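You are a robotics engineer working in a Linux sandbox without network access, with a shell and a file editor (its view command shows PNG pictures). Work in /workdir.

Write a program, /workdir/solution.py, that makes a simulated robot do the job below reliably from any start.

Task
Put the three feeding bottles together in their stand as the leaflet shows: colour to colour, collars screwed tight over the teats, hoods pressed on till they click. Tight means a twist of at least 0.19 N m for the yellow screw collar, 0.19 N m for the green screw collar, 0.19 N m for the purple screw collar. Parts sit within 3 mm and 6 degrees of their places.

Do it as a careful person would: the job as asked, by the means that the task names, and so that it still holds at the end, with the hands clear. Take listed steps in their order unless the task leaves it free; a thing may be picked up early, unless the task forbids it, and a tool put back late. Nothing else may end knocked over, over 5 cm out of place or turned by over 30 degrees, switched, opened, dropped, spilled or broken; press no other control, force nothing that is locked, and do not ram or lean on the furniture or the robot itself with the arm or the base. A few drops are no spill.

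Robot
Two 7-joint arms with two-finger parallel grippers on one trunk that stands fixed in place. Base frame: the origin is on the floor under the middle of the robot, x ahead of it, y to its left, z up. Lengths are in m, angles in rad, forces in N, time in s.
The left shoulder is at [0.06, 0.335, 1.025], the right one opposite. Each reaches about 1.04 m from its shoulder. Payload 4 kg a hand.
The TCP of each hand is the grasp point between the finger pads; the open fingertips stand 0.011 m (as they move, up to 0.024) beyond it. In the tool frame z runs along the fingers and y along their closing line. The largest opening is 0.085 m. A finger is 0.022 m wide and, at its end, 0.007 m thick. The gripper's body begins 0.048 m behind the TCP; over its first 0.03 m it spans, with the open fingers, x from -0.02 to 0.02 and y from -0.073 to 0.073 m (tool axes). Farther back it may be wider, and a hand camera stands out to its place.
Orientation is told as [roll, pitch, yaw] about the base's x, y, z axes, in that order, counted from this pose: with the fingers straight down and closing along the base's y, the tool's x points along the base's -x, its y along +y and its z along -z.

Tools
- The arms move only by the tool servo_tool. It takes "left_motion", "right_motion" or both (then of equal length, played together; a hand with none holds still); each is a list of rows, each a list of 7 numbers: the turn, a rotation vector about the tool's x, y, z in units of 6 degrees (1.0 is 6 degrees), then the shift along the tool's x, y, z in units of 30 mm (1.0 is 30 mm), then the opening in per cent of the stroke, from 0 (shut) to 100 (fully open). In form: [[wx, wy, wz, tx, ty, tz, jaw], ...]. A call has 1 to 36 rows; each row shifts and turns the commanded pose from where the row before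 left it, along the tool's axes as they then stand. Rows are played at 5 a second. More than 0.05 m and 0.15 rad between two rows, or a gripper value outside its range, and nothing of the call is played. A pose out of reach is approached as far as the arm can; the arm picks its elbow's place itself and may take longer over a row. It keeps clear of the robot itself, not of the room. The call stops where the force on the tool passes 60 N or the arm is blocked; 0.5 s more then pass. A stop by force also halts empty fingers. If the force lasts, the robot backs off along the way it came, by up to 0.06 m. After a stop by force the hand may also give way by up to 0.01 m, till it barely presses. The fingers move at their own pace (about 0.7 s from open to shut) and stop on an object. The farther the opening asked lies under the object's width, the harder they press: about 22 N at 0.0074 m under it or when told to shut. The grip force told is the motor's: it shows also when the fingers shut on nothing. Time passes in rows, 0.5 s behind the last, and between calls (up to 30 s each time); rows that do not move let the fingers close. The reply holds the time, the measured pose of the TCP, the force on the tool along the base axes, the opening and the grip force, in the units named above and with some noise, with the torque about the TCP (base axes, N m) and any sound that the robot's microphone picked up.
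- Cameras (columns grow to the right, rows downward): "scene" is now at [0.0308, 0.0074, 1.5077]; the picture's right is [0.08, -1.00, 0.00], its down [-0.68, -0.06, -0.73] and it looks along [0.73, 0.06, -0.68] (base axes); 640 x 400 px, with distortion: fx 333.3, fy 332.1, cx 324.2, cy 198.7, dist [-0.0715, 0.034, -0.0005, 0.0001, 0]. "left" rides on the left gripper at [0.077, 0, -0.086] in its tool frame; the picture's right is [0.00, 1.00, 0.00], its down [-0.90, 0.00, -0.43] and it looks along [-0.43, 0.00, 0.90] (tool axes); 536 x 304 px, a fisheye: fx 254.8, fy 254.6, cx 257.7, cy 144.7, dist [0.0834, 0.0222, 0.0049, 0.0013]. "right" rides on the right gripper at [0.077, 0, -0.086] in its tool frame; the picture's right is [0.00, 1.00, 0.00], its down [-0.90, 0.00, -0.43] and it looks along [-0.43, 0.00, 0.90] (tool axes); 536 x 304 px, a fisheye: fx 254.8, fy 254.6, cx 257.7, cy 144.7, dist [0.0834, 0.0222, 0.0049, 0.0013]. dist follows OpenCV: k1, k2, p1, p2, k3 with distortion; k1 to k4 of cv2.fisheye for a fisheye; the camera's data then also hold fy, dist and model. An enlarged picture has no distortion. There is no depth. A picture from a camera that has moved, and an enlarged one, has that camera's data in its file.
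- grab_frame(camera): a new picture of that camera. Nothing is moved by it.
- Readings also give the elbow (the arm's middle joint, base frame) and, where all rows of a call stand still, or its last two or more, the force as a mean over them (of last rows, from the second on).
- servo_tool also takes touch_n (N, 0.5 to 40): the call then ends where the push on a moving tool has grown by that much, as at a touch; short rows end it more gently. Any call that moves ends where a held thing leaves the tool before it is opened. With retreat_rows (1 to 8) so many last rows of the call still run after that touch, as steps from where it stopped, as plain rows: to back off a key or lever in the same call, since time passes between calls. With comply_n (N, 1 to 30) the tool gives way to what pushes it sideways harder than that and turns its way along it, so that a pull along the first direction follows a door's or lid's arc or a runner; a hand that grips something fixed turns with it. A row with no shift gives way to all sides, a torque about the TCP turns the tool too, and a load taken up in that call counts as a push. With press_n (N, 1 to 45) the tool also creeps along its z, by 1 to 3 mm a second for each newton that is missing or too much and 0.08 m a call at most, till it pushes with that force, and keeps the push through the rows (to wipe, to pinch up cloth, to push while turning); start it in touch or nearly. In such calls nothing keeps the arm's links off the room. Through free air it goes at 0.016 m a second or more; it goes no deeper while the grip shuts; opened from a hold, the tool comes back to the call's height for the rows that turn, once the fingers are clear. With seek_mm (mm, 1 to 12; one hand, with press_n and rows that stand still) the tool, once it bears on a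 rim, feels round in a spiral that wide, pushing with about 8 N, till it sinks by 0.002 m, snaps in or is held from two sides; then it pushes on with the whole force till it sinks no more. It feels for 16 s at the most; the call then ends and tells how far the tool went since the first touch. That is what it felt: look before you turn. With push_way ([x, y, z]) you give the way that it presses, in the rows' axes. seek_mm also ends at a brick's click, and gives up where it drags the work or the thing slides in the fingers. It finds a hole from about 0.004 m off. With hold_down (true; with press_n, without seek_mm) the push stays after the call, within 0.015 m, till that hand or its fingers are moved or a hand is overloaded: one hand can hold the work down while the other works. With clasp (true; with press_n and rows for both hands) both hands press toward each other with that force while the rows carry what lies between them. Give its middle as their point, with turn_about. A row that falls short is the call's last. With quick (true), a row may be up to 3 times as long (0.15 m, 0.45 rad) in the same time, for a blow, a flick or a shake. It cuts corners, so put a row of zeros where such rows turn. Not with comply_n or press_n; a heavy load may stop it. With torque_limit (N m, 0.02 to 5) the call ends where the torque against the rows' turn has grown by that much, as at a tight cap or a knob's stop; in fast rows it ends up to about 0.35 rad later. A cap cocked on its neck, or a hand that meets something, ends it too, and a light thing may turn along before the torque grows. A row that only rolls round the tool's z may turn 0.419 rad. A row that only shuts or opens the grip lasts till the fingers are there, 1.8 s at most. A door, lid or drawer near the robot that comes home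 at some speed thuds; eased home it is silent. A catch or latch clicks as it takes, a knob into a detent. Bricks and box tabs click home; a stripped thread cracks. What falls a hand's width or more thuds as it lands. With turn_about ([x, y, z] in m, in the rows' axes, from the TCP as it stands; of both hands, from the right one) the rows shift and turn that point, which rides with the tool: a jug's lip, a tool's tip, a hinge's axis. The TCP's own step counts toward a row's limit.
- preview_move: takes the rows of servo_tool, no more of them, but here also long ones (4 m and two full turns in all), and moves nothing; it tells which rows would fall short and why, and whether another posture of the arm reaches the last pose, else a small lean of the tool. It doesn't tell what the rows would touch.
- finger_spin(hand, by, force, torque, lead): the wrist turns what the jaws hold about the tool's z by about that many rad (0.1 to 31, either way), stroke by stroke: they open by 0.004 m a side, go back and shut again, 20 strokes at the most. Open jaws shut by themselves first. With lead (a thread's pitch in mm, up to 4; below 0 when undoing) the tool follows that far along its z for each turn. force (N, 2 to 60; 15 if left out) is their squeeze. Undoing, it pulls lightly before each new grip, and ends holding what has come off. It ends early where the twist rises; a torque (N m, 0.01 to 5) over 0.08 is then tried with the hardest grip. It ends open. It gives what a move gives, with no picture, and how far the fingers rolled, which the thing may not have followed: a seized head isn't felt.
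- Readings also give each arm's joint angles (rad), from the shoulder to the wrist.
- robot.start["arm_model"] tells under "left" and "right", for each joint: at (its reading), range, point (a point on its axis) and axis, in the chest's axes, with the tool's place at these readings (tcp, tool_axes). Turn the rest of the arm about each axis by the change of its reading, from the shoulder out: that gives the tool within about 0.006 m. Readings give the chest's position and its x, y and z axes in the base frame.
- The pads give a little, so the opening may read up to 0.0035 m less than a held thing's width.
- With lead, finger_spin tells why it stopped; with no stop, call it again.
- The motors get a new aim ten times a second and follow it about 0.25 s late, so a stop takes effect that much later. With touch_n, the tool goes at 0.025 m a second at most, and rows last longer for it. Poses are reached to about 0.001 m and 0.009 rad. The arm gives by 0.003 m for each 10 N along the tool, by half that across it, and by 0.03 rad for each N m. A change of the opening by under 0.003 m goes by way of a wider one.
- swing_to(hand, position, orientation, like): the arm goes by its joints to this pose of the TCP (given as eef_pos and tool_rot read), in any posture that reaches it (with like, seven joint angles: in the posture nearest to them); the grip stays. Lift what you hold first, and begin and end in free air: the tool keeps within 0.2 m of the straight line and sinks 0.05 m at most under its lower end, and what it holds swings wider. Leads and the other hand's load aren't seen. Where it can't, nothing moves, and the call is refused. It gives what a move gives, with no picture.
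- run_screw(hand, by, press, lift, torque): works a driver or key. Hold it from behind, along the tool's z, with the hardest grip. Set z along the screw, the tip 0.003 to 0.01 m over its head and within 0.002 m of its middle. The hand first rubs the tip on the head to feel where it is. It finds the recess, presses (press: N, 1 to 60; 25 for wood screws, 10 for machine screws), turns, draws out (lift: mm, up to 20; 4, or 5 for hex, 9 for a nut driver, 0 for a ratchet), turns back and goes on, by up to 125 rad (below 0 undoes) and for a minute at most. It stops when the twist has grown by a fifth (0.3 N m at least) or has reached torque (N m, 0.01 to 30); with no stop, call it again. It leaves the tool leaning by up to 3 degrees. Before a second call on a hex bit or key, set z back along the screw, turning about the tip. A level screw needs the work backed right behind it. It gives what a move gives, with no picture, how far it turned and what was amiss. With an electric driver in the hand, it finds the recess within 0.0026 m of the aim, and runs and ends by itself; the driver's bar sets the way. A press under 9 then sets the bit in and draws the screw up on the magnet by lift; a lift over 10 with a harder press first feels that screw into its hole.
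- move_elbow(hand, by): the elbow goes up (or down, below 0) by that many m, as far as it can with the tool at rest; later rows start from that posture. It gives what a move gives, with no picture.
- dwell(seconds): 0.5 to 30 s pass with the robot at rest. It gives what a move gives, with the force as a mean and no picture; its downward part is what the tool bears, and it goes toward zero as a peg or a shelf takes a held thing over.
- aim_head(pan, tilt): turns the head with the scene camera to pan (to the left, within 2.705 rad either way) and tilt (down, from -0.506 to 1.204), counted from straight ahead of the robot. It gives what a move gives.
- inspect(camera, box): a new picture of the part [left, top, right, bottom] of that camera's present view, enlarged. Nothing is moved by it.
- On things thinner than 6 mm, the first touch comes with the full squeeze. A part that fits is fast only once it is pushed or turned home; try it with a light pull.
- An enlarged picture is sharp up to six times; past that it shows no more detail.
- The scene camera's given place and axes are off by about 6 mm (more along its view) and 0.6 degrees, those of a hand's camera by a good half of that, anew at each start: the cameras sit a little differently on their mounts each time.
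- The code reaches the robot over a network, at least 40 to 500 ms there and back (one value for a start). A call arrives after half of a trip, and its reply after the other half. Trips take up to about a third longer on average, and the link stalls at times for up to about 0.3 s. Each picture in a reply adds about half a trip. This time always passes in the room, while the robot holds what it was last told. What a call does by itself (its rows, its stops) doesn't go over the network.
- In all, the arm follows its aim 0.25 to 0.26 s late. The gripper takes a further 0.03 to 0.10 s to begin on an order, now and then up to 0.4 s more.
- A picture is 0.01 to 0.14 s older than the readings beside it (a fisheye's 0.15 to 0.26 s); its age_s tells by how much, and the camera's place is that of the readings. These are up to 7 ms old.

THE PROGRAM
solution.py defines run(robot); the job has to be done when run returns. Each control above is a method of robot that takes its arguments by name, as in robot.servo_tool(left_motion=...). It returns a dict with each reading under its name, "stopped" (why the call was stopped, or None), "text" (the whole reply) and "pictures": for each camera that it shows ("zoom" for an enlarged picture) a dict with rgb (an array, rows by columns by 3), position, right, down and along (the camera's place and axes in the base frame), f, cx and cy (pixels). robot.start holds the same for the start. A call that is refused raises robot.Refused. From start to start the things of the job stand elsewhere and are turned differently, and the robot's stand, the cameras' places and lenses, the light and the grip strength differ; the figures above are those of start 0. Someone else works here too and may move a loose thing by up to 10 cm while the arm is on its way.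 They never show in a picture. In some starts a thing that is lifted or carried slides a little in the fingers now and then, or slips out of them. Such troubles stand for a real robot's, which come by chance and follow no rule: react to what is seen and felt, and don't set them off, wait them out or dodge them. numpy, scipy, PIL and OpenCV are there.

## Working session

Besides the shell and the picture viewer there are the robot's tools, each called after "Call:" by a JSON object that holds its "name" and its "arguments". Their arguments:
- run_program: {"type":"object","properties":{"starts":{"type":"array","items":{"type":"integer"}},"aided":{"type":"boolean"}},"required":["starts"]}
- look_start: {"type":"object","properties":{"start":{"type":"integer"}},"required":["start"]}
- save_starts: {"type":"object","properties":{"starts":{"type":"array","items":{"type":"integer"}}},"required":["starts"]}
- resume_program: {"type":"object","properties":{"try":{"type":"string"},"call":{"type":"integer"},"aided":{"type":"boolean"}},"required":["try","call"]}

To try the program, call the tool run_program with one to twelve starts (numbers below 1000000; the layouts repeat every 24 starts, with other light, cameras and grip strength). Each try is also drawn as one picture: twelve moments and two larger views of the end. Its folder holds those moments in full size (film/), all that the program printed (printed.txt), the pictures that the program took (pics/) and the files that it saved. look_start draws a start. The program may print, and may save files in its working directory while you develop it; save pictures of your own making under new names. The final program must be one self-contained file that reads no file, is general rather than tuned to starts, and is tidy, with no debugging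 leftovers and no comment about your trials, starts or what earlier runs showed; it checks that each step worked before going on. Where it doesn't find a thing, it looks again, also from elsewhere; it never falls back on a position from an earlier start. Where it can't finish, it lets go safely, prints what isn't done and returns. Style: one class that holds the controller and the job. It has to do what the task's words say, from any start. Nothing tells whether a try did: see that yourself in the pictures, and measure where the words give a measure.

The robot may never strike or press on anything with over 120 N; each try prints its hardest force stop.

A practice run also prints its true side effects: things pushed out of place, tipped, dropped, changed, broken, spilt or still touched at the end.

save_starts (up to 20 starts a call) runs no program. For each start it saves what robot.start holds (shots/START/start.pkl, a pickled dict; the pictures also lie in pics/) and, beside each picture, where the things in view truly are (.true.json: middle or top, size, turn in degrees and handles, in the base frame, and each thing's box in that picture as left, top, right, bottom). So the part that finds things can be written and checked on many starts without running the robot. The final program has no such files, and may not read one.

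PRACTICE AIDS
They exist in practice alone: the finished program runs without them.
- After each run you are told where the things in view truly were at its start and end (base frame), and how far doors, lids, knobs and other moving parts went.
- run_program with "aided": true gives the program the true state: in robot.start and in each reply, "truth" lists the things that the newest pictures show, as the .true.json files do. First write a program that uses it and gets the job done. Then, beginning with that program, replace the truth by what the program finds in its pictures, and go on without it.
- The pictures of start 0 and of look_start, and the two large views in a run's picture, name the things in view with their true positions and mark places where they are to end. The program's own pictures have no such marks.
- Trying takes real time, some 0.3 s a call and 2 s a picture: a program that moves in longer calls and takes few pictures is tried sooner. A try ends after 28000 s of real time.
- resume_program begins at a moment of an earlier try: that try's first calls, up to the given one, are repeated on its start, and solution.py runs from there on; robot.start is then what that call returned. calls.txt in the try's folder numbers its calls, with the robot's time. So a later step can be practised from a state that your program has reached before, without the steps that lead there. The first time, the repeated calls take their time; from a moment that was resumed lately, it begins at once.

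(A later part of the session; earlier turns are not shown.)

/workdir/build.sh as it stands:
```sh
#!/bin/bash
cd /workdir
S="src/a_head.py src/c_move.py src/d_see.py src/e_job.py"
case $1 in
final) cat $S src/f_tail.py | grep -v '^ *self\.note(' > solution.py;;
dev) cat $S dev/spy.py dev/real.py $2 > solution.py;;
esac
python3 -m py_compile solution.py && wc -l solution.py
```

Call:
{"name": "run_program", "arguments": {"starts": [72,73,74,75,76,77,78,79,80,81,82,83], "aided": false}}

```text
start 72: the program ran to its end; ended at 1651 s after 756 calls; force stops 0; side effects: none; picture: runs/038_start72/film.png
truly, at the start (base frame, m): bottle stand middle [0.61, 0.04, 0.915], turned -90.0 degrees; yellow feeding bottle middle [0.734, 0.355, 0.954], turned 73.0 degrees; wide teat middle [0.544, 0.412, 0.926], turned 15.0 degrees; green feeding bottle middle [0.64, 0.251, 0.958], turned -92.0 degrees; wide teat middle [0.543, 0.327, 0.926], turned 164.0 degrees; purple feeding bottle middle [0.624, 0.418, 0.958], turned -93.0 degrees; wide teat middle [0.522, 0.136, 0.922], turned -69.0 degrees; yellow screw collar middle [0.575, -0.336, 0.914], turned -89.0 degrees; yellow bottle hood middle [0.705, 0.151, 0.923], turned 87.0 degrees; green screw collar middle [0.715, 0.017, 0.91], turned -174.0 degrees; green bottle hood middle [0.663, -0.148, 0.927], turned -167.0 degrees; purple screw collar middle [0.581, -0.211, 0.914], turned 169.0 degrees; purple bottle hood middle [0.663, -0.335, 0.927], turned -89.0 degrees; bottle tray middle [0.599, 0.338, 0.906], turned -92.0 degrees; collar tray middle [0.618, -0.249, 0.906], turned -89.0 degrees; clear feeding bottle middle [0.795, 0.26, 0.975], turned -90.0 degrees
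truly, at the end (base frame, m): bottle stand middle [0.611, 0.04, 0.915], turned -90.0 degrees; yellow feeding bottle middle [0.611, 0.129, 0.962], turned 55.0 degrees; wide teat middle [0.612, 0.129, 1.034], turned -54.0 degrees; green feeding bottle middle [0.61, 0.04, 0.962], turned -111.0 degrees; wide teat middle [0.611, 0.04, 1.034], turned 107.0 degrees; purple feeding bottle middle [0.611, -0.048, 0.962], turned -99.0 degrees; wide teat middle [0.611, -0.049, 1.034], turned -72.0 degrees; yellow screw collar middle [0.611, 0.129, 1.014], turned 178.0 degrees; yellow bottle hood middle [0.611, 0.129, 1.04], turned 52.0 degrees; green screw collar middle [0.61, 0.04, 1.014], turned 22.0 degrees; green bottle hood middle [0.61, 0.04, 1.04], turned -160.0 degrees; purple screw collar middle [0.611, -0.048, 1.014], turned 6.0 degrees; purple bottle hood middle [0.611, -0.048, 1.04], turned -22.0 degrees; bottle leaflet middle [0.673, 0.714, 1.033], turned -98.0 degrees
truly, parts that move: formula water dispenser amount dial turns from 0 (shut) to 110 (open) degrees: 0 at the start, 0 to 0 on the way, 0 at the end; formula water dispenser start button slides from 0 (shut) to 3 (open) mm: -0 at the start, -0 to -0 on the way, -0 at the end; probe thermometer power button slides from 0 (shut) to 2 (open) mm: -0 at the start, -0 to -0 on the way, -0 at the end; steam steriliser lid turns from 0 (shut) to 88 (open) degrees: -0 at the start, -0 to -0 on the way, -0 at the end; steam steriliser start button slides from 0 (shut) to 3 (open) mm: -0 at the start, -0 to -0 on the way, -0 at the end
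Trouble: the yellow bottle is no longer where it was.
Trouble: the purple bottle slipped out of the fingers.
Trouble: the purple bottle slipped out of the fingers.
All three bottles are together: collars tight, hoods clicked on.

start 73: the program ran to its end; ended at 1613 s after 741 calls; force stops 0; side effects: none; picture: runs/038_start73/film.png
truly, at the start (base frame, m): bottle stand middle [0.647, -0.034, 0.915], turned -145.0 degrees; yellow feeding bottle middle [0.702, 0.282, 0.958], turned -110.0 degrees; wide teat middle [0.612, 0.368, 0.926], turned -90.0 degrees; green feeding bottle middle [0.702, 0.196, 0.958], turned -90.0 degrees; wide teat middle [0.772, 0.208, 0.922], turned -169.0 degrees; purple feeding bottle middle [0.702, 0.368, 0.958], turned -70.0 degrees; wide teat middle [0.583, 0.489, 0.922], turned 63.0 degrees; yellow screw collar middle [0.63, -0.389, 0.914], turned -85.0 degrees; yellow bottle hood middle [0.704, -0.211, 0.927], turned -85.0 degrees; green screw collar middle [0.616, -0.218, 0.914], turned -85.0 degrees; green bottle hood middle [0.711, -0.297, 0.927], turned -85.0 degrees; purple screw collar middle [0.627, -0.293, 0.914], turned 23.0 degrees; purple bottle hood middle [0.718, -0.382, 0.927], turned -85.0 degrees; bottle tray middle [0.658, 0.282, 0.906], turned -90.0 degrees
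truly, at the end (base frame, m): bottle stand middle [0.647, -0.035, 0.915], turned -145.0 degrees; yellow feeding bottle middle [0.719, 0.016, 0.962], turned -100.0 degrees; wide teat middle [0.647, -0.036, 1.034], turned -132.0 degrees; green feeding bottle middle [0.648, -0.035, 0.962], turned -69.0 degrees; wide teat middle [0.575, -0.084, 1.034], turned 152.0 degrees; purple feeding bottle middle [0.575, -0.084, 0.962], turned -144.0 degrees; wide teat middle [0.719, 0.016, 1.034], turned 71.0 degrees; yellow screw collar middle [0.719, 0.016, 1.014], turned 171.0 degrees; yellow bottle hood middle [0.719, 0.016, 1.04], turned -38.0 degrees; green screw collar middle [0.648, -0.035, 1.014], turned 115.0 degrees; green bottle hood middle [0.648, -0.035, 1.04], turned -92.0 degrees; purple screw collar middle [0.575, -0.084, 1.014], turned -80.0 degrees; purple bottle hood middle [0.575, -0.084, 1.04], turned -5.0 degrees
truly, parts that move: formula water dispenser amount dial turns from 0 (shut) to 110 (open) degrees: 0 at the start, 0 to 0 on the way, 0 at the end; probe thermometer power button slides from 0 (shut) to 2 (open) mm: -0 at the start, -0 to -0 on the way, -0 at the end; steam steriliser start button slides from 0 (shut) to 3 (open) mm: -0 at the start, -0 to -0 on the way, -0 at the end
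Trouble: the teat slipped out of the fingers.
All three bottles are together: collars tight, hoods clicked on.

start 74: the program ran to its end; ended at 8963 s after 2447 calls; force stops 0; side effects: none; picture: runs/038_start74/film.png
truly, at the start (base frame, m): bottle stand middle [0.56, 0.09, 0.915], turned -90.0 degrees; yellow feeding bottle middle [0.489, 0.577, 0.954], turned -85.0 degrees; wide teat middle [0.497, 0.37, 0.926], turned -5.0 degrees; green feeding bottle middle [0.475, 0.101, 0.954], turned 93.0 degrees; wide teat middle [0.644, 0.229, 0.922], turned -106.0 degrees; purple feeding bottle middle [0.602, 0.468, 0.958], turned -70.0 degrees; wide teat middle [0.498, 0.303, 0.926], turned 171.0 degrees; yellow screw collar middle [0.54, -0.298, 0.914], turned -70.0 degrees; yellow bottle hood middle [0.625, -0.11, 0.927], turned 105.0 degrees; green screw collar middle [0.483, -0.111, 0.915], turned 0.0 degrees; green bottle hood middle [0.618, -0.205, 0.927], turned -90.0 degrees; purple screw collar middle [0.53, -0.204, 0.914], turned -90.0 degrees; purple bottle hood middle [0.618, -0.291, 0.927], turned -90.0 degrees; bottle tray middle [0.558, 0.382, 0.906], turned -90.0 degrees; collar tray middle [0.574, -0.205, 0.906], turned -90.0 degrees; clear feeding bottle middle [0.745, 0.31, 0.975], turned -90.0 degrees
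truly, at the end (base frame, m): bottle stand middle [0.561, 0.09, 0.915], turned -90.0 degrees; yellow feeding bottle middle [0.561, 0.177, 0.962], turned -122.0 degrees; wide teat middle [0.562, 0.09, 1.034], turned -36.0 degrees; green feeding bottle middle [0.562, 0.09, 0.962], turned 77.0 degrees; purple feeding bottle middle [0.561, 0.001, 0.962], turned -105.0 degrees; yellow screw collar middle [0.561, 0.177, 1.014], turned -169.0 degrees; yellow bottle hood middle [0.561, 0.177, 1.04], turned 129.0 degrees; green screw collar middle [0.562, 0.09, 1.014], turned -120.0 degrees; green bottle hood middle [0.562, 0.09, 1.04], turned 7.0 degrees; purple screw collar middle [0.561, 0.001, 1.014], turned 114.0 degrees; purple bottle hood middle [0.561, 0.001, 1.04], turned -1.0 degrees; bottle leaflet middle [0.655, 0.786, 1.033], turned -94.0 degrees
truly, parts that move: formula water dispenser amount dial turns from 0 (shut) to 110 (open) degrees: 0 at the start, 0 to 0 on the way, 0 at the end; formula water dispenser start button slides from 0 (shut) to 3 (open) mm: -0 at the start, -0 to -0 on the way, -0 at the end; probe thermometer power button slides from 0 (shut) to 2 (open) mm: -0 at the start, -0 to -0 on the way, -0 at the end; soda maker gas button slides from 0 (shut) to 6 (open) mm: -0 at the start, -0 to -0 on the way, -0 at the end; steam steriliser lid turns from 0 (shut) to 88 (open) degrees: -0 at the start, -0 to -0 on the way, -0 at the end
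Trouble: the purple bottle is no longer where it was.
Trouble: the green collar is caught on what it stands on.
Trouble: the green collar slipped out of the fingers.
Trouble: a finger came down on something beside the green collar.
Trouble: the right hand did not get where it was sent.
All three bottles are together: collars tight, hoods clicked on.

start 75: the program ran to its end; ended at 1330 s after 652 calls; force stops 0; side effects: none; picture: runs/038_start75/film.png
truly, at the start (base frame, m): bottle stand middle [0.56, 0.14, 0.915], turned -90.0 degrees; yellow feeding bottle middle [0.618, 0.531, 0.958], turned -85.0 degrees; wide teat middle [0.481, 0.658, 0.922], turned -143.0 degrees; green feeding bottle middle [0.658, 0.238, 0.954], turned -64.0 degrees; wide teat middle [0.475, 0.152, 0.922], turned 131.0 degrees; purple feeding bottle middle [0.597, 0.343, 0.958], turned 15.0 degrees; wide teat middle [0.503, 0.434, 0.926], turned 49.0 degrees; yellow screw collar middle [0.493, -0.21, 0.914], turned 48.0 degrees; yellow bottle hood middle [0.564, -0.04, 0.927], turned 174.0 degrees; green screw collar middle [0.444, 0.046, 0.91], turned -171.0 degrees; green bottle hood middle [0.587, -0.141, 0.927], turned -90.0 degrees; purple screw collar middle [0.485, -0.079, 0.914], turned -97.0 degrees; purple bottle hood middle [0.587, -0.227, 0.927], turned -90.0 degrees; collar tray middle [0.543, -0.14, 0.906], turned -90.0 degrees
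truly, at the end (base frame, m): bottle stand middle [0.56, 0.139, 0.915], turned -90.0 degrees; yellow feeding bottle middle [0.561, 0.227, 0.962], turned -147.0 degrees; green feeding bottle middle [0.559, 0.139, 0.962], turned -98.0 degrees; purple feeding bottle middle [0.559, 0.051, 0.962], turned -17.0 degrees; wide teat middle [0.56, 0.139, 1.034], turned 13.0 degrees; yellow screw collar middle [0.561, 0.227, 1.014], turned -87.0 degrees; yellow bottle hood middle [0.561, 0.227, 1.04], turned 170.0 degrees; green screw collar middle [0.559, 0.139, 1.014], turned 17.0 degrees; green bottle hood middle [0.559, 0.139, 1.04], turned -79.0 degrees; purple screw collar middle [0.559, 0.051, 1.014], turned 70.0 degrees; purple bottle hood middle [0.559, 0.051, 1.04], turned -24.0 degrees; bottle leaflet middle [0.644, 0.835, 1.033], turned -84.0 degrees; bottle tray middle [0.558, 0.432, 0.906], turned -90.0 degrees
truly, parts that move: formula water dispenser amount dial turns from 0 (shut) to 110 (open) degrees: 0 at the start, 0 to 0 on the way, 0 at the end; formula water dispenser start button slides from 0 (shut) to 3 (open) mm: -0 at the start, -0 to -0 on the way, -0 at the end; probe thermometer power button slides from 0 (shut) to 2 (open) mm: -0 at the start, -0 to -0 on the way, -0 at the end; steam steriliser start button slides from 0 (shut) to 3 (open) mm: -0 at the start, -0 to -0 on the way, -0 at the end
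All three bottles are together: collars tight, hoods clicked on.

start 76: the program ran to its end; ended at 1493 s after 701 calls; force stops 0; side effects: none; picture: runs/038_start76/film.png
truly, at the start (base frame, m): bottle stand middle [0.66, 0.04, 0.915], turned -90.0 degrees; yellow feeding bottle middle [0.763, 0.01, 0.954], turned -174.0 degrees; wide teat middle [0.69, 0.256, 0.926], turned 38.0 degrees; green feeding bottle middle [0.546, -0.012, 0.954], turned 28.0 degrees; wide teat middle [0.763, 0.135, 0.922], turned -101.0 degrees; purple feeding bottle middle [0.626, 0.359, 0.958], turned -103.0 degrees; wide teat middle [0.572, 0.114, 0.922], turned -75.0 degrees; yellow screw collar middle [0.61, -0.331, 0.914], turned -88.0 degrees; yellow bottle hood middle [0.776, -0.107, 0.923], turned 67.0 degrees; green screw collar middle [0.604, -0.159, 0.914], turned -88.0 degrees; green bottle hood middle [0.695, -0.242, 0.927], turned -88.0 degrees; purple screw collar middle [0.607, -0.245, 0.914], turned -88.0 degrees; purple bottle hood middle [0.698, -0.328, 0.927], turned -88.0 degrees; collar tray middle [0.651, -0.244, 0.906], turned -88.0 degrees; bottle tray middle [0.648, 0.351, 0.906], turned -87.0 degrees
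truly, at the end (base frame, m): bottle stand middle [0.661, 0.041, 0.915], turned -90.0 degrees; yellow feeding bottle middle [0.661, 0.13, 0.962], turned -168.0 degrees; wide teat middle [0.662, -0.048, 1.034], turned -35.0 degrees; green feeding bottle middle [0.661, 0.041, 0.962], turned 16.0 degrees; wide teat middle [0.661, 0.129, 1.034], turned -85.0 degrees; purple feeding bottle middle [0.662, -0.048, 0.962], turned -65.0 degrees; wide teat middle [0.661, 0.04, 1.034], turned -83.0 degrees; yellow screw collar middle [0.661, 0.13, 1.014], turned 103.0 degrees; yellow bottle hood middle [0.661, 0.13, 1.04], turned 114.0 degrees; green screw collar middle [0.661, 0.041, 1.014], turned 70.0 degrees; green bottle hood middle [0.661, 0.041, 1.04], turned -35.0 degrees; purple screw collar middle [0.662, -0.048, 1.014], turned 86.0 degrees; purple bottle hood middle [0.662, -0.048, 1.04], turned -3.0 degrees
truly, parts that move: formula water dispenser amount dial turns from 0 (shut) to 110 (open) degrees: 0 at the start, 0 to 0 on the way, 0 at the end; probe thermometer power button slides from 0 (shut) to 2 (open) mm: -0 at the start, -0 to -0 on the way, -0 at the end; formula water dispenser start button slides from 0 (shut) to 3 (open) mm: -0 at the start, -0 to -0 on the way, -0 at the end
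Trouble: the purple bottle slipped out of the fingers.
All three bottles are together: collars tight, hoods clicked on.

start 77: the program ran to its end; ended at 1987 s after 782 calls; force stops 0; side effects: none; picture: runs/038_start77/film.png
truly, at the start (base frame, m): bottle stand middle [0.561, 0.145, 0.915], turned -88.0 degrees; yellow feeding bottle middle [0.593, 0.451, 0.958], turned -111.0 degrees; wide teat middle [0.501, 0.483, 0.926], turned -131.0 degrees; green feeding bottle middle [0.682, 0.286, 0.954], turned -4.0 degrees; wide teat middle [0.495, 0.368, 0.926], turned 55.0 degrees; purple feeding bottle middle [0.681, 0.499, 0.954], turned 179.0 degrees; wide teat middle [0.471, 0.092, 0.922], turned -65.0 degrees; yellow screw collar middle [0.684, -0.005, 0.91], turned -92.0 degrees; yellow bottle hood middle [0.594, -0.056, 0.927], turned -91.0 degrees; green screw collar middle [0.506, -0.055, 0.914], turned -91.0 degrees; green bottle hood middle [0.592, -0.142, 0.927], turned -91.0 degrees; purple screw collar middle [0.503, -0.174, 0.914], turned -96.0 degrees; purple bottle hood middle [0.591, -0.228, 0.927], turned -91.0 degrees; collar tray middle [0.548, -0.141, 0.906], turned -91.0 degrees; squeezed orange peel middle [0.735, -0.1, 0.913], turned -90.0 degrees; bottle tray middle [0.549, 0.452, 0.906], turned -91.0 degrees
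truly, at the end (base frame, m): bottle stand middle [0.561, 0.144, 0.915], turned -88.0 degrees; yellow feeding bottle middle [0.557, 0.232, 0.962], turned -166.0 degrees; wide teat middle [0.56, 0.145, 1.034], turned -169.0 degrees; green feeding bottle middle [0.56, 0.145, 0.962], turned -21.0 degrees; purple feeding bottle middle [0.563, 0.056, 0.962], turned 95.0 degrees; yellow screw collar middle [0.557, 0.232, 1.014], turned 48.0 degrees; yellow bottle hood middle [0.557, 0.232, 1.04], turned -66.0 degrees; green screw collar middle [0.56, 0.145, 1.014], turned 65.0 degrees; green bottle hood middle [0.56, 0.145, 1.04], turned -58.0 degrees; purple screw collar middle [0.563, 0.056, 1.014], turned 97.0 degrees; purple bottle hood middle [0.563, 0.056, 1.04], turned 5.0 degrees; bottle tray middle [0.549, 0.452, 0.906], turned -91.0 degrees; bottle leaflet middle [0.647, 0.858, 1.033], turned -100.0 degrees
truly, parts that move: formula water dispenser amount dial turns from 0 (shut) to 110 (open) degrees: 0 at the start, 0 to 0 on the way, 0 at the end; formula water dispenser start button slides from 0 (shut) to 3 (open) mm: -0 at the start, -0 to -0 on the way, -0 at the end; probe thermometer power button slides from 0 (shut) to 2 (open) mm: -0 at the start, -0 to -0 on the way, -0 at the end; soda maker gas button slides from 0 (shut) to 6 (open) mm: -0 at the start, -0 to -0 on the way, -0 at the end
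Trouble: the green collar slipped out of the fingers.
All three bottles are together: collars tight, hoods clicked on.

start 78: the program ran to its end; ended at 1339 s after 671 calls; force stops 0; side effects: none; picture: runs/038_start78/film.png
truly, at the start (base frame, m): bottle stand middle [0.56, 0.196, 0.915], turned -89.0 degrees; yellow feeding bottle middle [0.601, 0.51, 0.958], turned -6.0 degrees; wide teat middle [0.465, 0.304, 0.922], turned -139.0 degrees; green feeding bottle middle [0.659, 0.15, 0.954], turned 31.0 degrees; wide teat middle [0.522, 0.522, 0.926], turned -173.0 degrees; purple feeding bottle middle [0.555, 0.383, 0.958], turned -169.0 degrees; wide teat middle [0.684, 0.506, 0.922], turned -142.0 degrees; yellow screw collar middle [0.517, -0.181, 0.914], turned -99.0 degrees; yellow bottle hood middle [0.452, 0.128, 0.923], turned -155.0 degrees; green screw collar middle [0.502, -0.005, 0.914], turned -91.0 degrees; green bottle hood middle [0.589, -0.092, 0.927], turned -91.0 degrees; purple screw collar middle [0.501, -0.091, 0.914], turned -91.0 degrees; purple bottle hood middle [0.589, -0.178, 0.927], turned -91.0 degrees; collar tray middle [0.545, -0.092, 0.906], turned -91.0 degrees; squeezed orange peel middle [0.735, -0.05, 0.913], turned -90.0 degrees; orange half middle [0.68, -0.338, 0.922], turned -90.0 degrees
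truly, at the end (base frame, m): bottle stand middle [0.56, 0.196, 0.915], turned -89.0 degrees; yellow feeding bottle middle [0.559, 0.285, 0.962], turned -70.0 degrees; green feeding bottle middle [0.56, 0.197, 0.962], turned 22.0 degrees; wide teat middle [0.559, 0.197, 1.034], turned 151.0 degrees; purple feeding bottle middle [0.562, 0.108, 0.962], turned -179.0 degrees; wide teat middle [0.561, 0.108, 1.034], turned 165.0 degrees; yellow screw collar middle [0.559, 0.285, 1.014], turned 111.0 degrees; yellow bottle hood middle [0.559, 0.285, 1.04], turned -143.0 degrees; green screw collar middle [0.56, 0.197, 1.014], turned 98.0 degrees; green bottle hood middle [0.56, 0.197, 1.04], turned -67.0 degrees; purple screw collar middle [0.562, 0.108, 1.014], turned 106.0 degrees; purple bottle hood middle [0.562, 0.108, 1.04], turned -101.0 degrees; bottle leaflet middle [0.582, 0.865, 1.033], turned -98.0 degrees; bottle tray middle [0.558, 0.482, 0.906], turned -90.0 degrees
truly, parts that move: formula water dispenser amount dial turns from 0 (shut) to 110 (open) degrees: 0 at the start, 0 to 0 on the way, 0 at the end; probe thermometer power button slides from 0 (shut) to 2 (open) mm: -0 at the start, -0 to -0 on the way, -0 at the end; formula water dispenser start button slides from 0 (shut) to 3 (open) mm: -0 at the start, -0 to -0 on the way, -0 at the end
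All three bottles are together: collars tight, hoods clicked on.

start 79: the program ran to its end; ended at 1326 s after 617 calls; force stops 0; side effects: none; picture: runs/038_start79/film.png
truly, at the start (base frame, m): bottle stand middle [0.61, 0.04, 0.915], turned -90.0 degrees; yellow feeding bottle middle [0.652, 0.332, 0.958], turned -110.0 degrees; wide teat middle [0.543, 0.531, 0.922], turned 95.0 degrees; green feeding bottle middle [0.627, 0.236, 0.958], turned -4.0 degrees; wide teat middle [0.712, 0.102, 0.922], turned -169.0 degrees; purple feeding bottle middle [0.652, 0.418, 0.958], turned -70.0 degrees; wide teat middle [0.518, 0.141, 0.922], turned 156.0 degrees; yellow screw collar middle [0.555, -0.336, 0.914], turned -91.0 degrees; yellow bottle hood middle [0.506, 0.002, 0.923], turned -172.0 degrees; green screw collar middle [0.558, -0.164, 0.914], turned -91.0 degrees; green bottle hood middle [0.712, -0.026, 0.923], turned -8.0 degrees; purple screw collar middle [0.557, -0.25, 0.914], turned -91.0 degrees; purple bottle hood middle [0.64, -0.297, 0.927], turned 8.0 degrees; collar tray middle [0.601, -0.25, 0.906], turned -91.0 degrees; bottle tray middle [0.608, 0.332, 0.906], turned -90.0 degrees
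truly, at the end (base frame, m): bottle stand middle [0.609, 0.04, 0.915], turned -90.0 degrees; yellow feeding bottle middle [0.608, 0.129, 0.962], turned -172.0 degrees; wide teat middle [0.609, -0.049, 1.034], turned -11.0 degrees; green feeding bottle middle [0.61, 0.04, 0.962], turned -23.0 degrees; wide teat middle [0.608, 0.129, 1.034], turned -141.0 degrees; purple feeding bottle middle [0.609, -0.048, 0.962], turned -162.0 degrees; yellow screw collar middle [0.608, 0.129, 1.014], turned 166.0 degrees; yellow bottle hood middle [0.608, 0.129, 1.04], turned -156.0 degrees; green screw collar middle [0.61, 0.04, 1.014], turned 98.0 degrees; green bottle hood middle [0.61, 0.04, 1.04], turned -19.0 degrees; purple screw collar middle [0.609, -0.048, 1.014], turned 78.0 degrees; purple bottle hood middle [0.609, -0.048, 1.04], turned 73.0 degrees; bottle leaflet middle [0.717, 0.725, 1.033], turned -92.0 degrees
truly, parts that move: formula water dispenser amount dial turns from 0 (shut) to 110 (open) degrees: 0 at the start, 0 to 0 on the way, 0 at the end; formula water dispenser start button slides from 0 (shut) to 3 (open) mm: -0 at the start, -0 to -0 on the way, -0 at the end; probe thermometer power button slides from 0 (shut) to 2 (open) mm: -0 at the start, -0 to -0 on the way, -0 at the end
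All three bottles are together: collars tight, hoods clicked on.

start 80: the program ran to its end; ended at 1284 s after 645 calls; force stops 0; side effects: none; picture: runs/038_start80/film.png
truly, at the start (base frame, m): bottle stand middle [0.523, 0.028, 0.915], turned -89.0 degrees; yellow feeding bottle middle [0.684, 0.381, 0.954], turned 83.0 degrees; wide teat middle [0.48, 0.548, 0.922], turned 33.0 degrees; green feeding bottle middle [0.604, 0.311, 0.958], turned -107.0 degrees; wide teat middle [0.506, 0.399, 0.926], turned -139.0 degrees; purple feeding bottle middle [0.602, 0.418, 0.958], turned -70.0 degrees; wide teat middle [0.529, 0.273, 0.926], turned 8.0 degrees; yellow screw collar middle [0.53, -0.344, 0.914], turned 81.0 degrees; yellow bottle hood middle [0.637, 0.015, 0.923], turned -40.0 degrees; green screw collar middle [0.514, -0.166, 0.914], turned -90.0 degrees; green bottle hood middle [0.591, -0.242, 0.927], turned -105.0 degrees; purple screw collar middle [0.514, -0.252, 0.914], turned -90.0 degrees; purple bottle hood middle [0.602, -0.338, 0.927], turned -90.0 degrees; collar tray middle [0.558, -0.252, 0.906], turned -90.0 degrees; bottle leaflet middle [0.642, 0.716, 1.033], turned -95.0 degrees
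truly, at the end (base frame, m): bottle stand middle [0.523, 0.028, 0.915], turned -89.0 degrees; yellow feeding bottle middle [0.521, 0.115, 0.962], turned 43.0 degrees; wide teat middle [0.525, -0.06, 1.034], turned -7.0 degrees; green feeding bottle middle [0.522, 0.028, 0.962], turned -128.0 degrees; wide teat middle [0.521, 0.027, 1.034], turned 180.0 degrees; purple feeding bottle middle [0.525, -0.06, 0.962], turned -171.0 degrees; yellow screw collar middle [0.521, 0.115, 1.014], turned -30.0 degrees; yellow bottle hood middle [0.521, 0.115, 1.04], turned -27.0 degrees; green screw collar middle [0.522, 0.028, 1.014], turned 101.0 degrees; green bottle hood middle [0.522, 0.028, 1.04], turned -96.0 degrees; purple screw collar middle [0.525, -0.06, 1.014], turned 85.0 degrees; purple bottle hood middle [0.525, -0.06, 1.04], turned -20.0 degrees; bottle leaflet middle [0.642, 0.716, 1.033], turned -95.0 degrees
truly, parts that move: formula water dispenser amount dial turns from 0 (shut) to 110 (open) degrees: 0 at the start, 0 to 0 on the way, 0 at the end; formula water dispenser start button slides from 0 (shut) to 3 (open) mm: -0 at the start, -0 to -0 on the way, -0 at the end; probe thermometer power button slides from 0 (shut) to 2 (open) mm: -0 at the start, -0 to -0 on the way, -0 at the end; soda maker gas button slides from 0 (shut) to 6 (open) mm: -0 at the start, -0 to -0 on the way, -0 at the end; steam steriliser start button slides from 0 (shut) to 3 (open) mm: -0 at the start, -0 to -0 on the way, -0 at the end; steam steriliser lid turns from 0 (shut) to 88 (open) degrees: -0 at the start, -0 to -0 on the way, -0 at the end
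All three bottles are together: collars tight, hoods clicked on.

start 81: the program ran to its end; ended at 1926 s after 810 calls; force stops 0; side effects: none; picture: runs/038_start81/film.png
truly, at the start (base frame, m): bottle stand middle [0.61, 0.14, 0.915], turned -90.0 degrees; yellow feeding bottle middle [0.7, 0.181, 0.954], turned -100.0 degrees; wide teat middle [0.594, 0.522, 0.926], turned -91.0 degrees; green feeding bottle middle [0.523, 0.26, 0.954], turned 84.0 degrees; wide teat middle [0.723, 0.273, 0.922], turned -74.0 degrees; purple feeding bottle middle [0.676, 0.511, 0.958], turned 140.0 degrees; wide teat middle [0.572, 0.369, 0.926], turned -113.0 degrees; yellow screw collar middle [0.571, -0.247, 0.914], turned -63.0 degrees; yellow bottle hood middle [0.622, -0.073, 0.927], turned -25.0 degrees; green screw collar middle [0.519, 0.048, 0.91], turned 116.0 degrees; green bottle hood middle [0.731, -0.214, 0.923], turned -13.0 degrees; purple screw collar middle [0.644, -0.161, 0.914], turned -75.0 degrees; purple bottle hood middle [0.652, -0.238, 0.927], turned -90.0 degrees; collar tray middle [0.608, -0.152, 0.906], turned -90.0 degrees; squeezed orange peel middle [0.785, -0.1, 0.913], turned -90.0 degrees
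truly, at the end (base frame, m): bottle stand middle [0.611, 0.14, 0.915], turned -90.0 degrees; yellow feeding bottle middle [0.61, 0.228, 0.962], turned -98.0 degrees; green feeding bottle middle [0.61, 0.139, 0.962], turned 45.0 degrees; wide teat middle [0.612, 0.053, 1.034], turned -97.0 degrees; purple feeding bottle middle [0.611, 0.053, 0.962], turned 75.0 degrees; yellow screw collar middle [0.61, 0.228, 1.014], turned 124.0 degrees; yellow bottle hood middle [0.61, 0.228, 1.04], turned 30.0 degrees; green screw collar middle [0.61, 0.139, 1.014], turned -137.0 degrees; green bottle hood middle [0.61, 0.139, 1.04], turned 28.0 degrees; purple screw collar middle [0.611, 0.053, 1.014], turned 163.0 degrees; purple bottle hood middle [0.611, 0.053, 1.04], turned -37.0 degrees; bottle leaflet middle [0.663, 0.838, 1.033], turned -87.0 degrees
truly, parts that move: formula water dispenser amount dial turns from 0 (shut) to 110 (open) degrees: 0 at the start, 0 to 0 on the way, 0 at the end; formula water dispenser start button slides from 0 (shut) to 3 (open) mm: -0 at the start, -0 to -0 on the way, -0 at the end; probe thermometer power button slides from 0 (shut) to 2 (open) mm: -0 at the start, -0 to -0 on the way, -0 at the end
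Trouble: the teat is no longer where it was.
Trouble: the teat slipped out of the fingers.
Trouble: a finger came down on something beside the yellow collar.
Trouble: the purple hood slipped out of the fingers.
All three bottles are together: collars tight, hoods clicked on.

start 82: the program ran to its end; ended at 1471 s after 650 calls; force stops 0; side effects: none; picture: runs/038_start82/film.png
truly, at the start (base frame, m): bottle stand middle [0.61, 0.09, 0.915], turned -90.0 degrees; yellow feeding bottle middle [0.659, 0.375, 0.958], turned -108.0 degrees; wide teat middle [0.566, 0.457, 0.926], turned -88.0 degrees; green feeding bottle middle [0.663, 0.289, 0.958], turned -88.0 degrees; wide teat middle [0.554, 0.646, 0.922], turned -61.0 degrees; purple feeding bottle middle [0.656, 0.461, 0.958], turned -68.0 degrees; wide teat middle [0.551, 0.366, 0.926], turned 11.0 degrees; yellow screw collar middle [0.551, -0.293, 0.914], turned -89.0 degrees; yellow bottle hood middle [0.709, -0.018, 0.923], turned 120.0 degrees; green screw collar middle [0.522, 0.002, 0.91], turned -180.0 degrees; green bottle hood middle [0.638, -0.206, 0.927], turned -89.0 degrees; purple screw collar middle [0.532, -0.121, 0.914], turned -18.0 degrees; purple bottle hood middle [0.732, -0.294, 0.923], turned -50.0 degrees
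truly, at the end (base frame, m): bottle stand middle [0.61, 0.09, 0.915], turned -90.0 degrees; yellow feeding bottle middle [0.61, 0.179, 0.962], turned -178.0 degrees; wide teat middle [0.61, 0.179, 1.034], turned -118.0 degrees; green feeding bottle middle [0.61, 0.09, 0.962], turned -148.0 degrees; wide teat middle [0.611, 0.003, 1.034], turned -125.0 degrees; purple feeding bottle middle [0.61, 0.003, 0.962], turned -161.0 degrees; wide teat middle [0.61, 0.09, 1.034], turned -16.0 degrees; yellow screw collar middle [0.61, 0.179, 1.014], turned -176.0 degrees; yellow bottle hood middle [0.61, 0.179, 1.04], turned 97.0 degrees; green screw collar middle [0.61, 0.09, 1.014], turned 19.0 degrees; green bottle hood middle [0.61, 0.09, 1.04], turned -73.0 degrees; purple screw collar middle [0.61, 0.003, 1.014], turned 153.0 degrees; purple bottle hood middle [0.61, 0.003, 1.04], turned -2.0 degrees
truly, parts that move: formula water dispenser amount dial turns from 0 (shut) to 110 (open) degrees: 0 at the start, 0 to 0 on the way, 0 at the end; formula water dispenser start button slides from 0 (shut) to 3 (open) mm: -0 at the start, -0 to -0 on the way, -0 at the end; probe thermometer power button slides from 0 (shut) to 2 (open) mm: -0 at the start, -0 to -0 on the way, -0 at the end; steam steriliser start button slides from 0 (shut) to 3 (open) mm: -0 at the start, -0 to -0 on the way, -0 at the end
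Trouble: the green hood is no longer where it was.
All three bottles are together: collars tight, hoods clicked on.

start 83: the program ran to its end; ended at 1485 s after 726 calls; force stops 0; side effects: none; picture: runs/038_start83/film.png
truly, at the start (base frame, m): bottle stand middle [0.63, -0.02, 0.915], turned -124.0 degrees; yellow feeding bottle middle [0.652, 0.282, 0.958], turned -110.0 degrees; wide teat middle [0.544, 0.279, 0.926], turned -7.0 degrees; green feeding bottle middle [0.632, 0.192, 0.958], turned -177.0 degrees; wide teat middle [0.734, 0.406, 0.922], turned 0.0 degrees; purple feeding bottle middle [0.647, 0.383, 0.958], turned 136.0 degrees; wide teat middle [0.562, 0.196, 0.926], turned -90.0 degrees; yellow screw collar middle [0.564, -0.388, 0.914], turned -90.0 degrees; yellow bottle hood middle [0.665, -0.226, 0.927], turned 108.0 degrees; green screw collar middle [0.564, -0.216, 0.914], turned -90.0 degrees; green bottle hood middle [0.652, -0.302, 0.927], turned -90.0 degrees; purple screw collar middle [0.554, -0.303, 0.914], turned -163.0 degrees; purple bottle hood middle [0.733, -0.377, 0.923], turned -114.0 degrees; collar tray middle [0.608, -0.302, 0.906], turned -90.0 degrees; bottle tray middle [0.608, 0.282, 0.906], turned -90.0 degrees; clear feeding bottle middle [0.795, 0.21, 0.975], turned -90.0 degrees
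truly, at the end (base frame, m): bottle stand middle [0.631, -0.02, 0.915], turned -124.0 degrees; yellow feeding bottle middle [0.681, 0.053, 0.962], turned -110.0 degrees; wide teat middle [0.681, 0.053, 1.034], turned -6.0 degrees; green feeding bottle middle [0.632, -0.021, 0.962], turned -146.0 degrees; wide teat middle [0.582, -0.093, 1.034], turned -61.0 degrees; purple feeding bottle middle [0.582, -0.093, 0.962], turned 61.0 degrees; wide teat middle [0.632, -0.021, 1.034], turned -106.0 degrees; yellow screw collar middle [0.681, 0.053, 1.014], turned 161.0 degrees; yellow bottle hood middle [0.681, 0.053, 1.04], turned 80.0 degrees; green screw collar middle [0.632, -0.021, 1.014], turned 89.0 degrees; green bottle hood middle [0.632, -0.021, 1.04], turned -65.0 degrees; purple screw collar middle [0.582, -0.093, 1.014], turned 44.0 degrees; purple bottle hood middle [0.582, -0.093, 1.04], turned -65.0 degrees; bottle leaflet middle [0.672, 0.661, 1.033], turned -85.0 degrees
truly, parts that move: formula water dispenser amount dial turns from 0 (shut) to 110 (open) degrees: 0 at the start, 0 to 0 on the way, 0 at the end; probe thermometer power button slides from 0 (shut) to 2 (open) mm: -0 at the start, -0 to -0 on the way, -0 at the end
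Trouble: the teat slipped out of the fingers.
All three bottles are together: collars tight, hoods clicked on.
```

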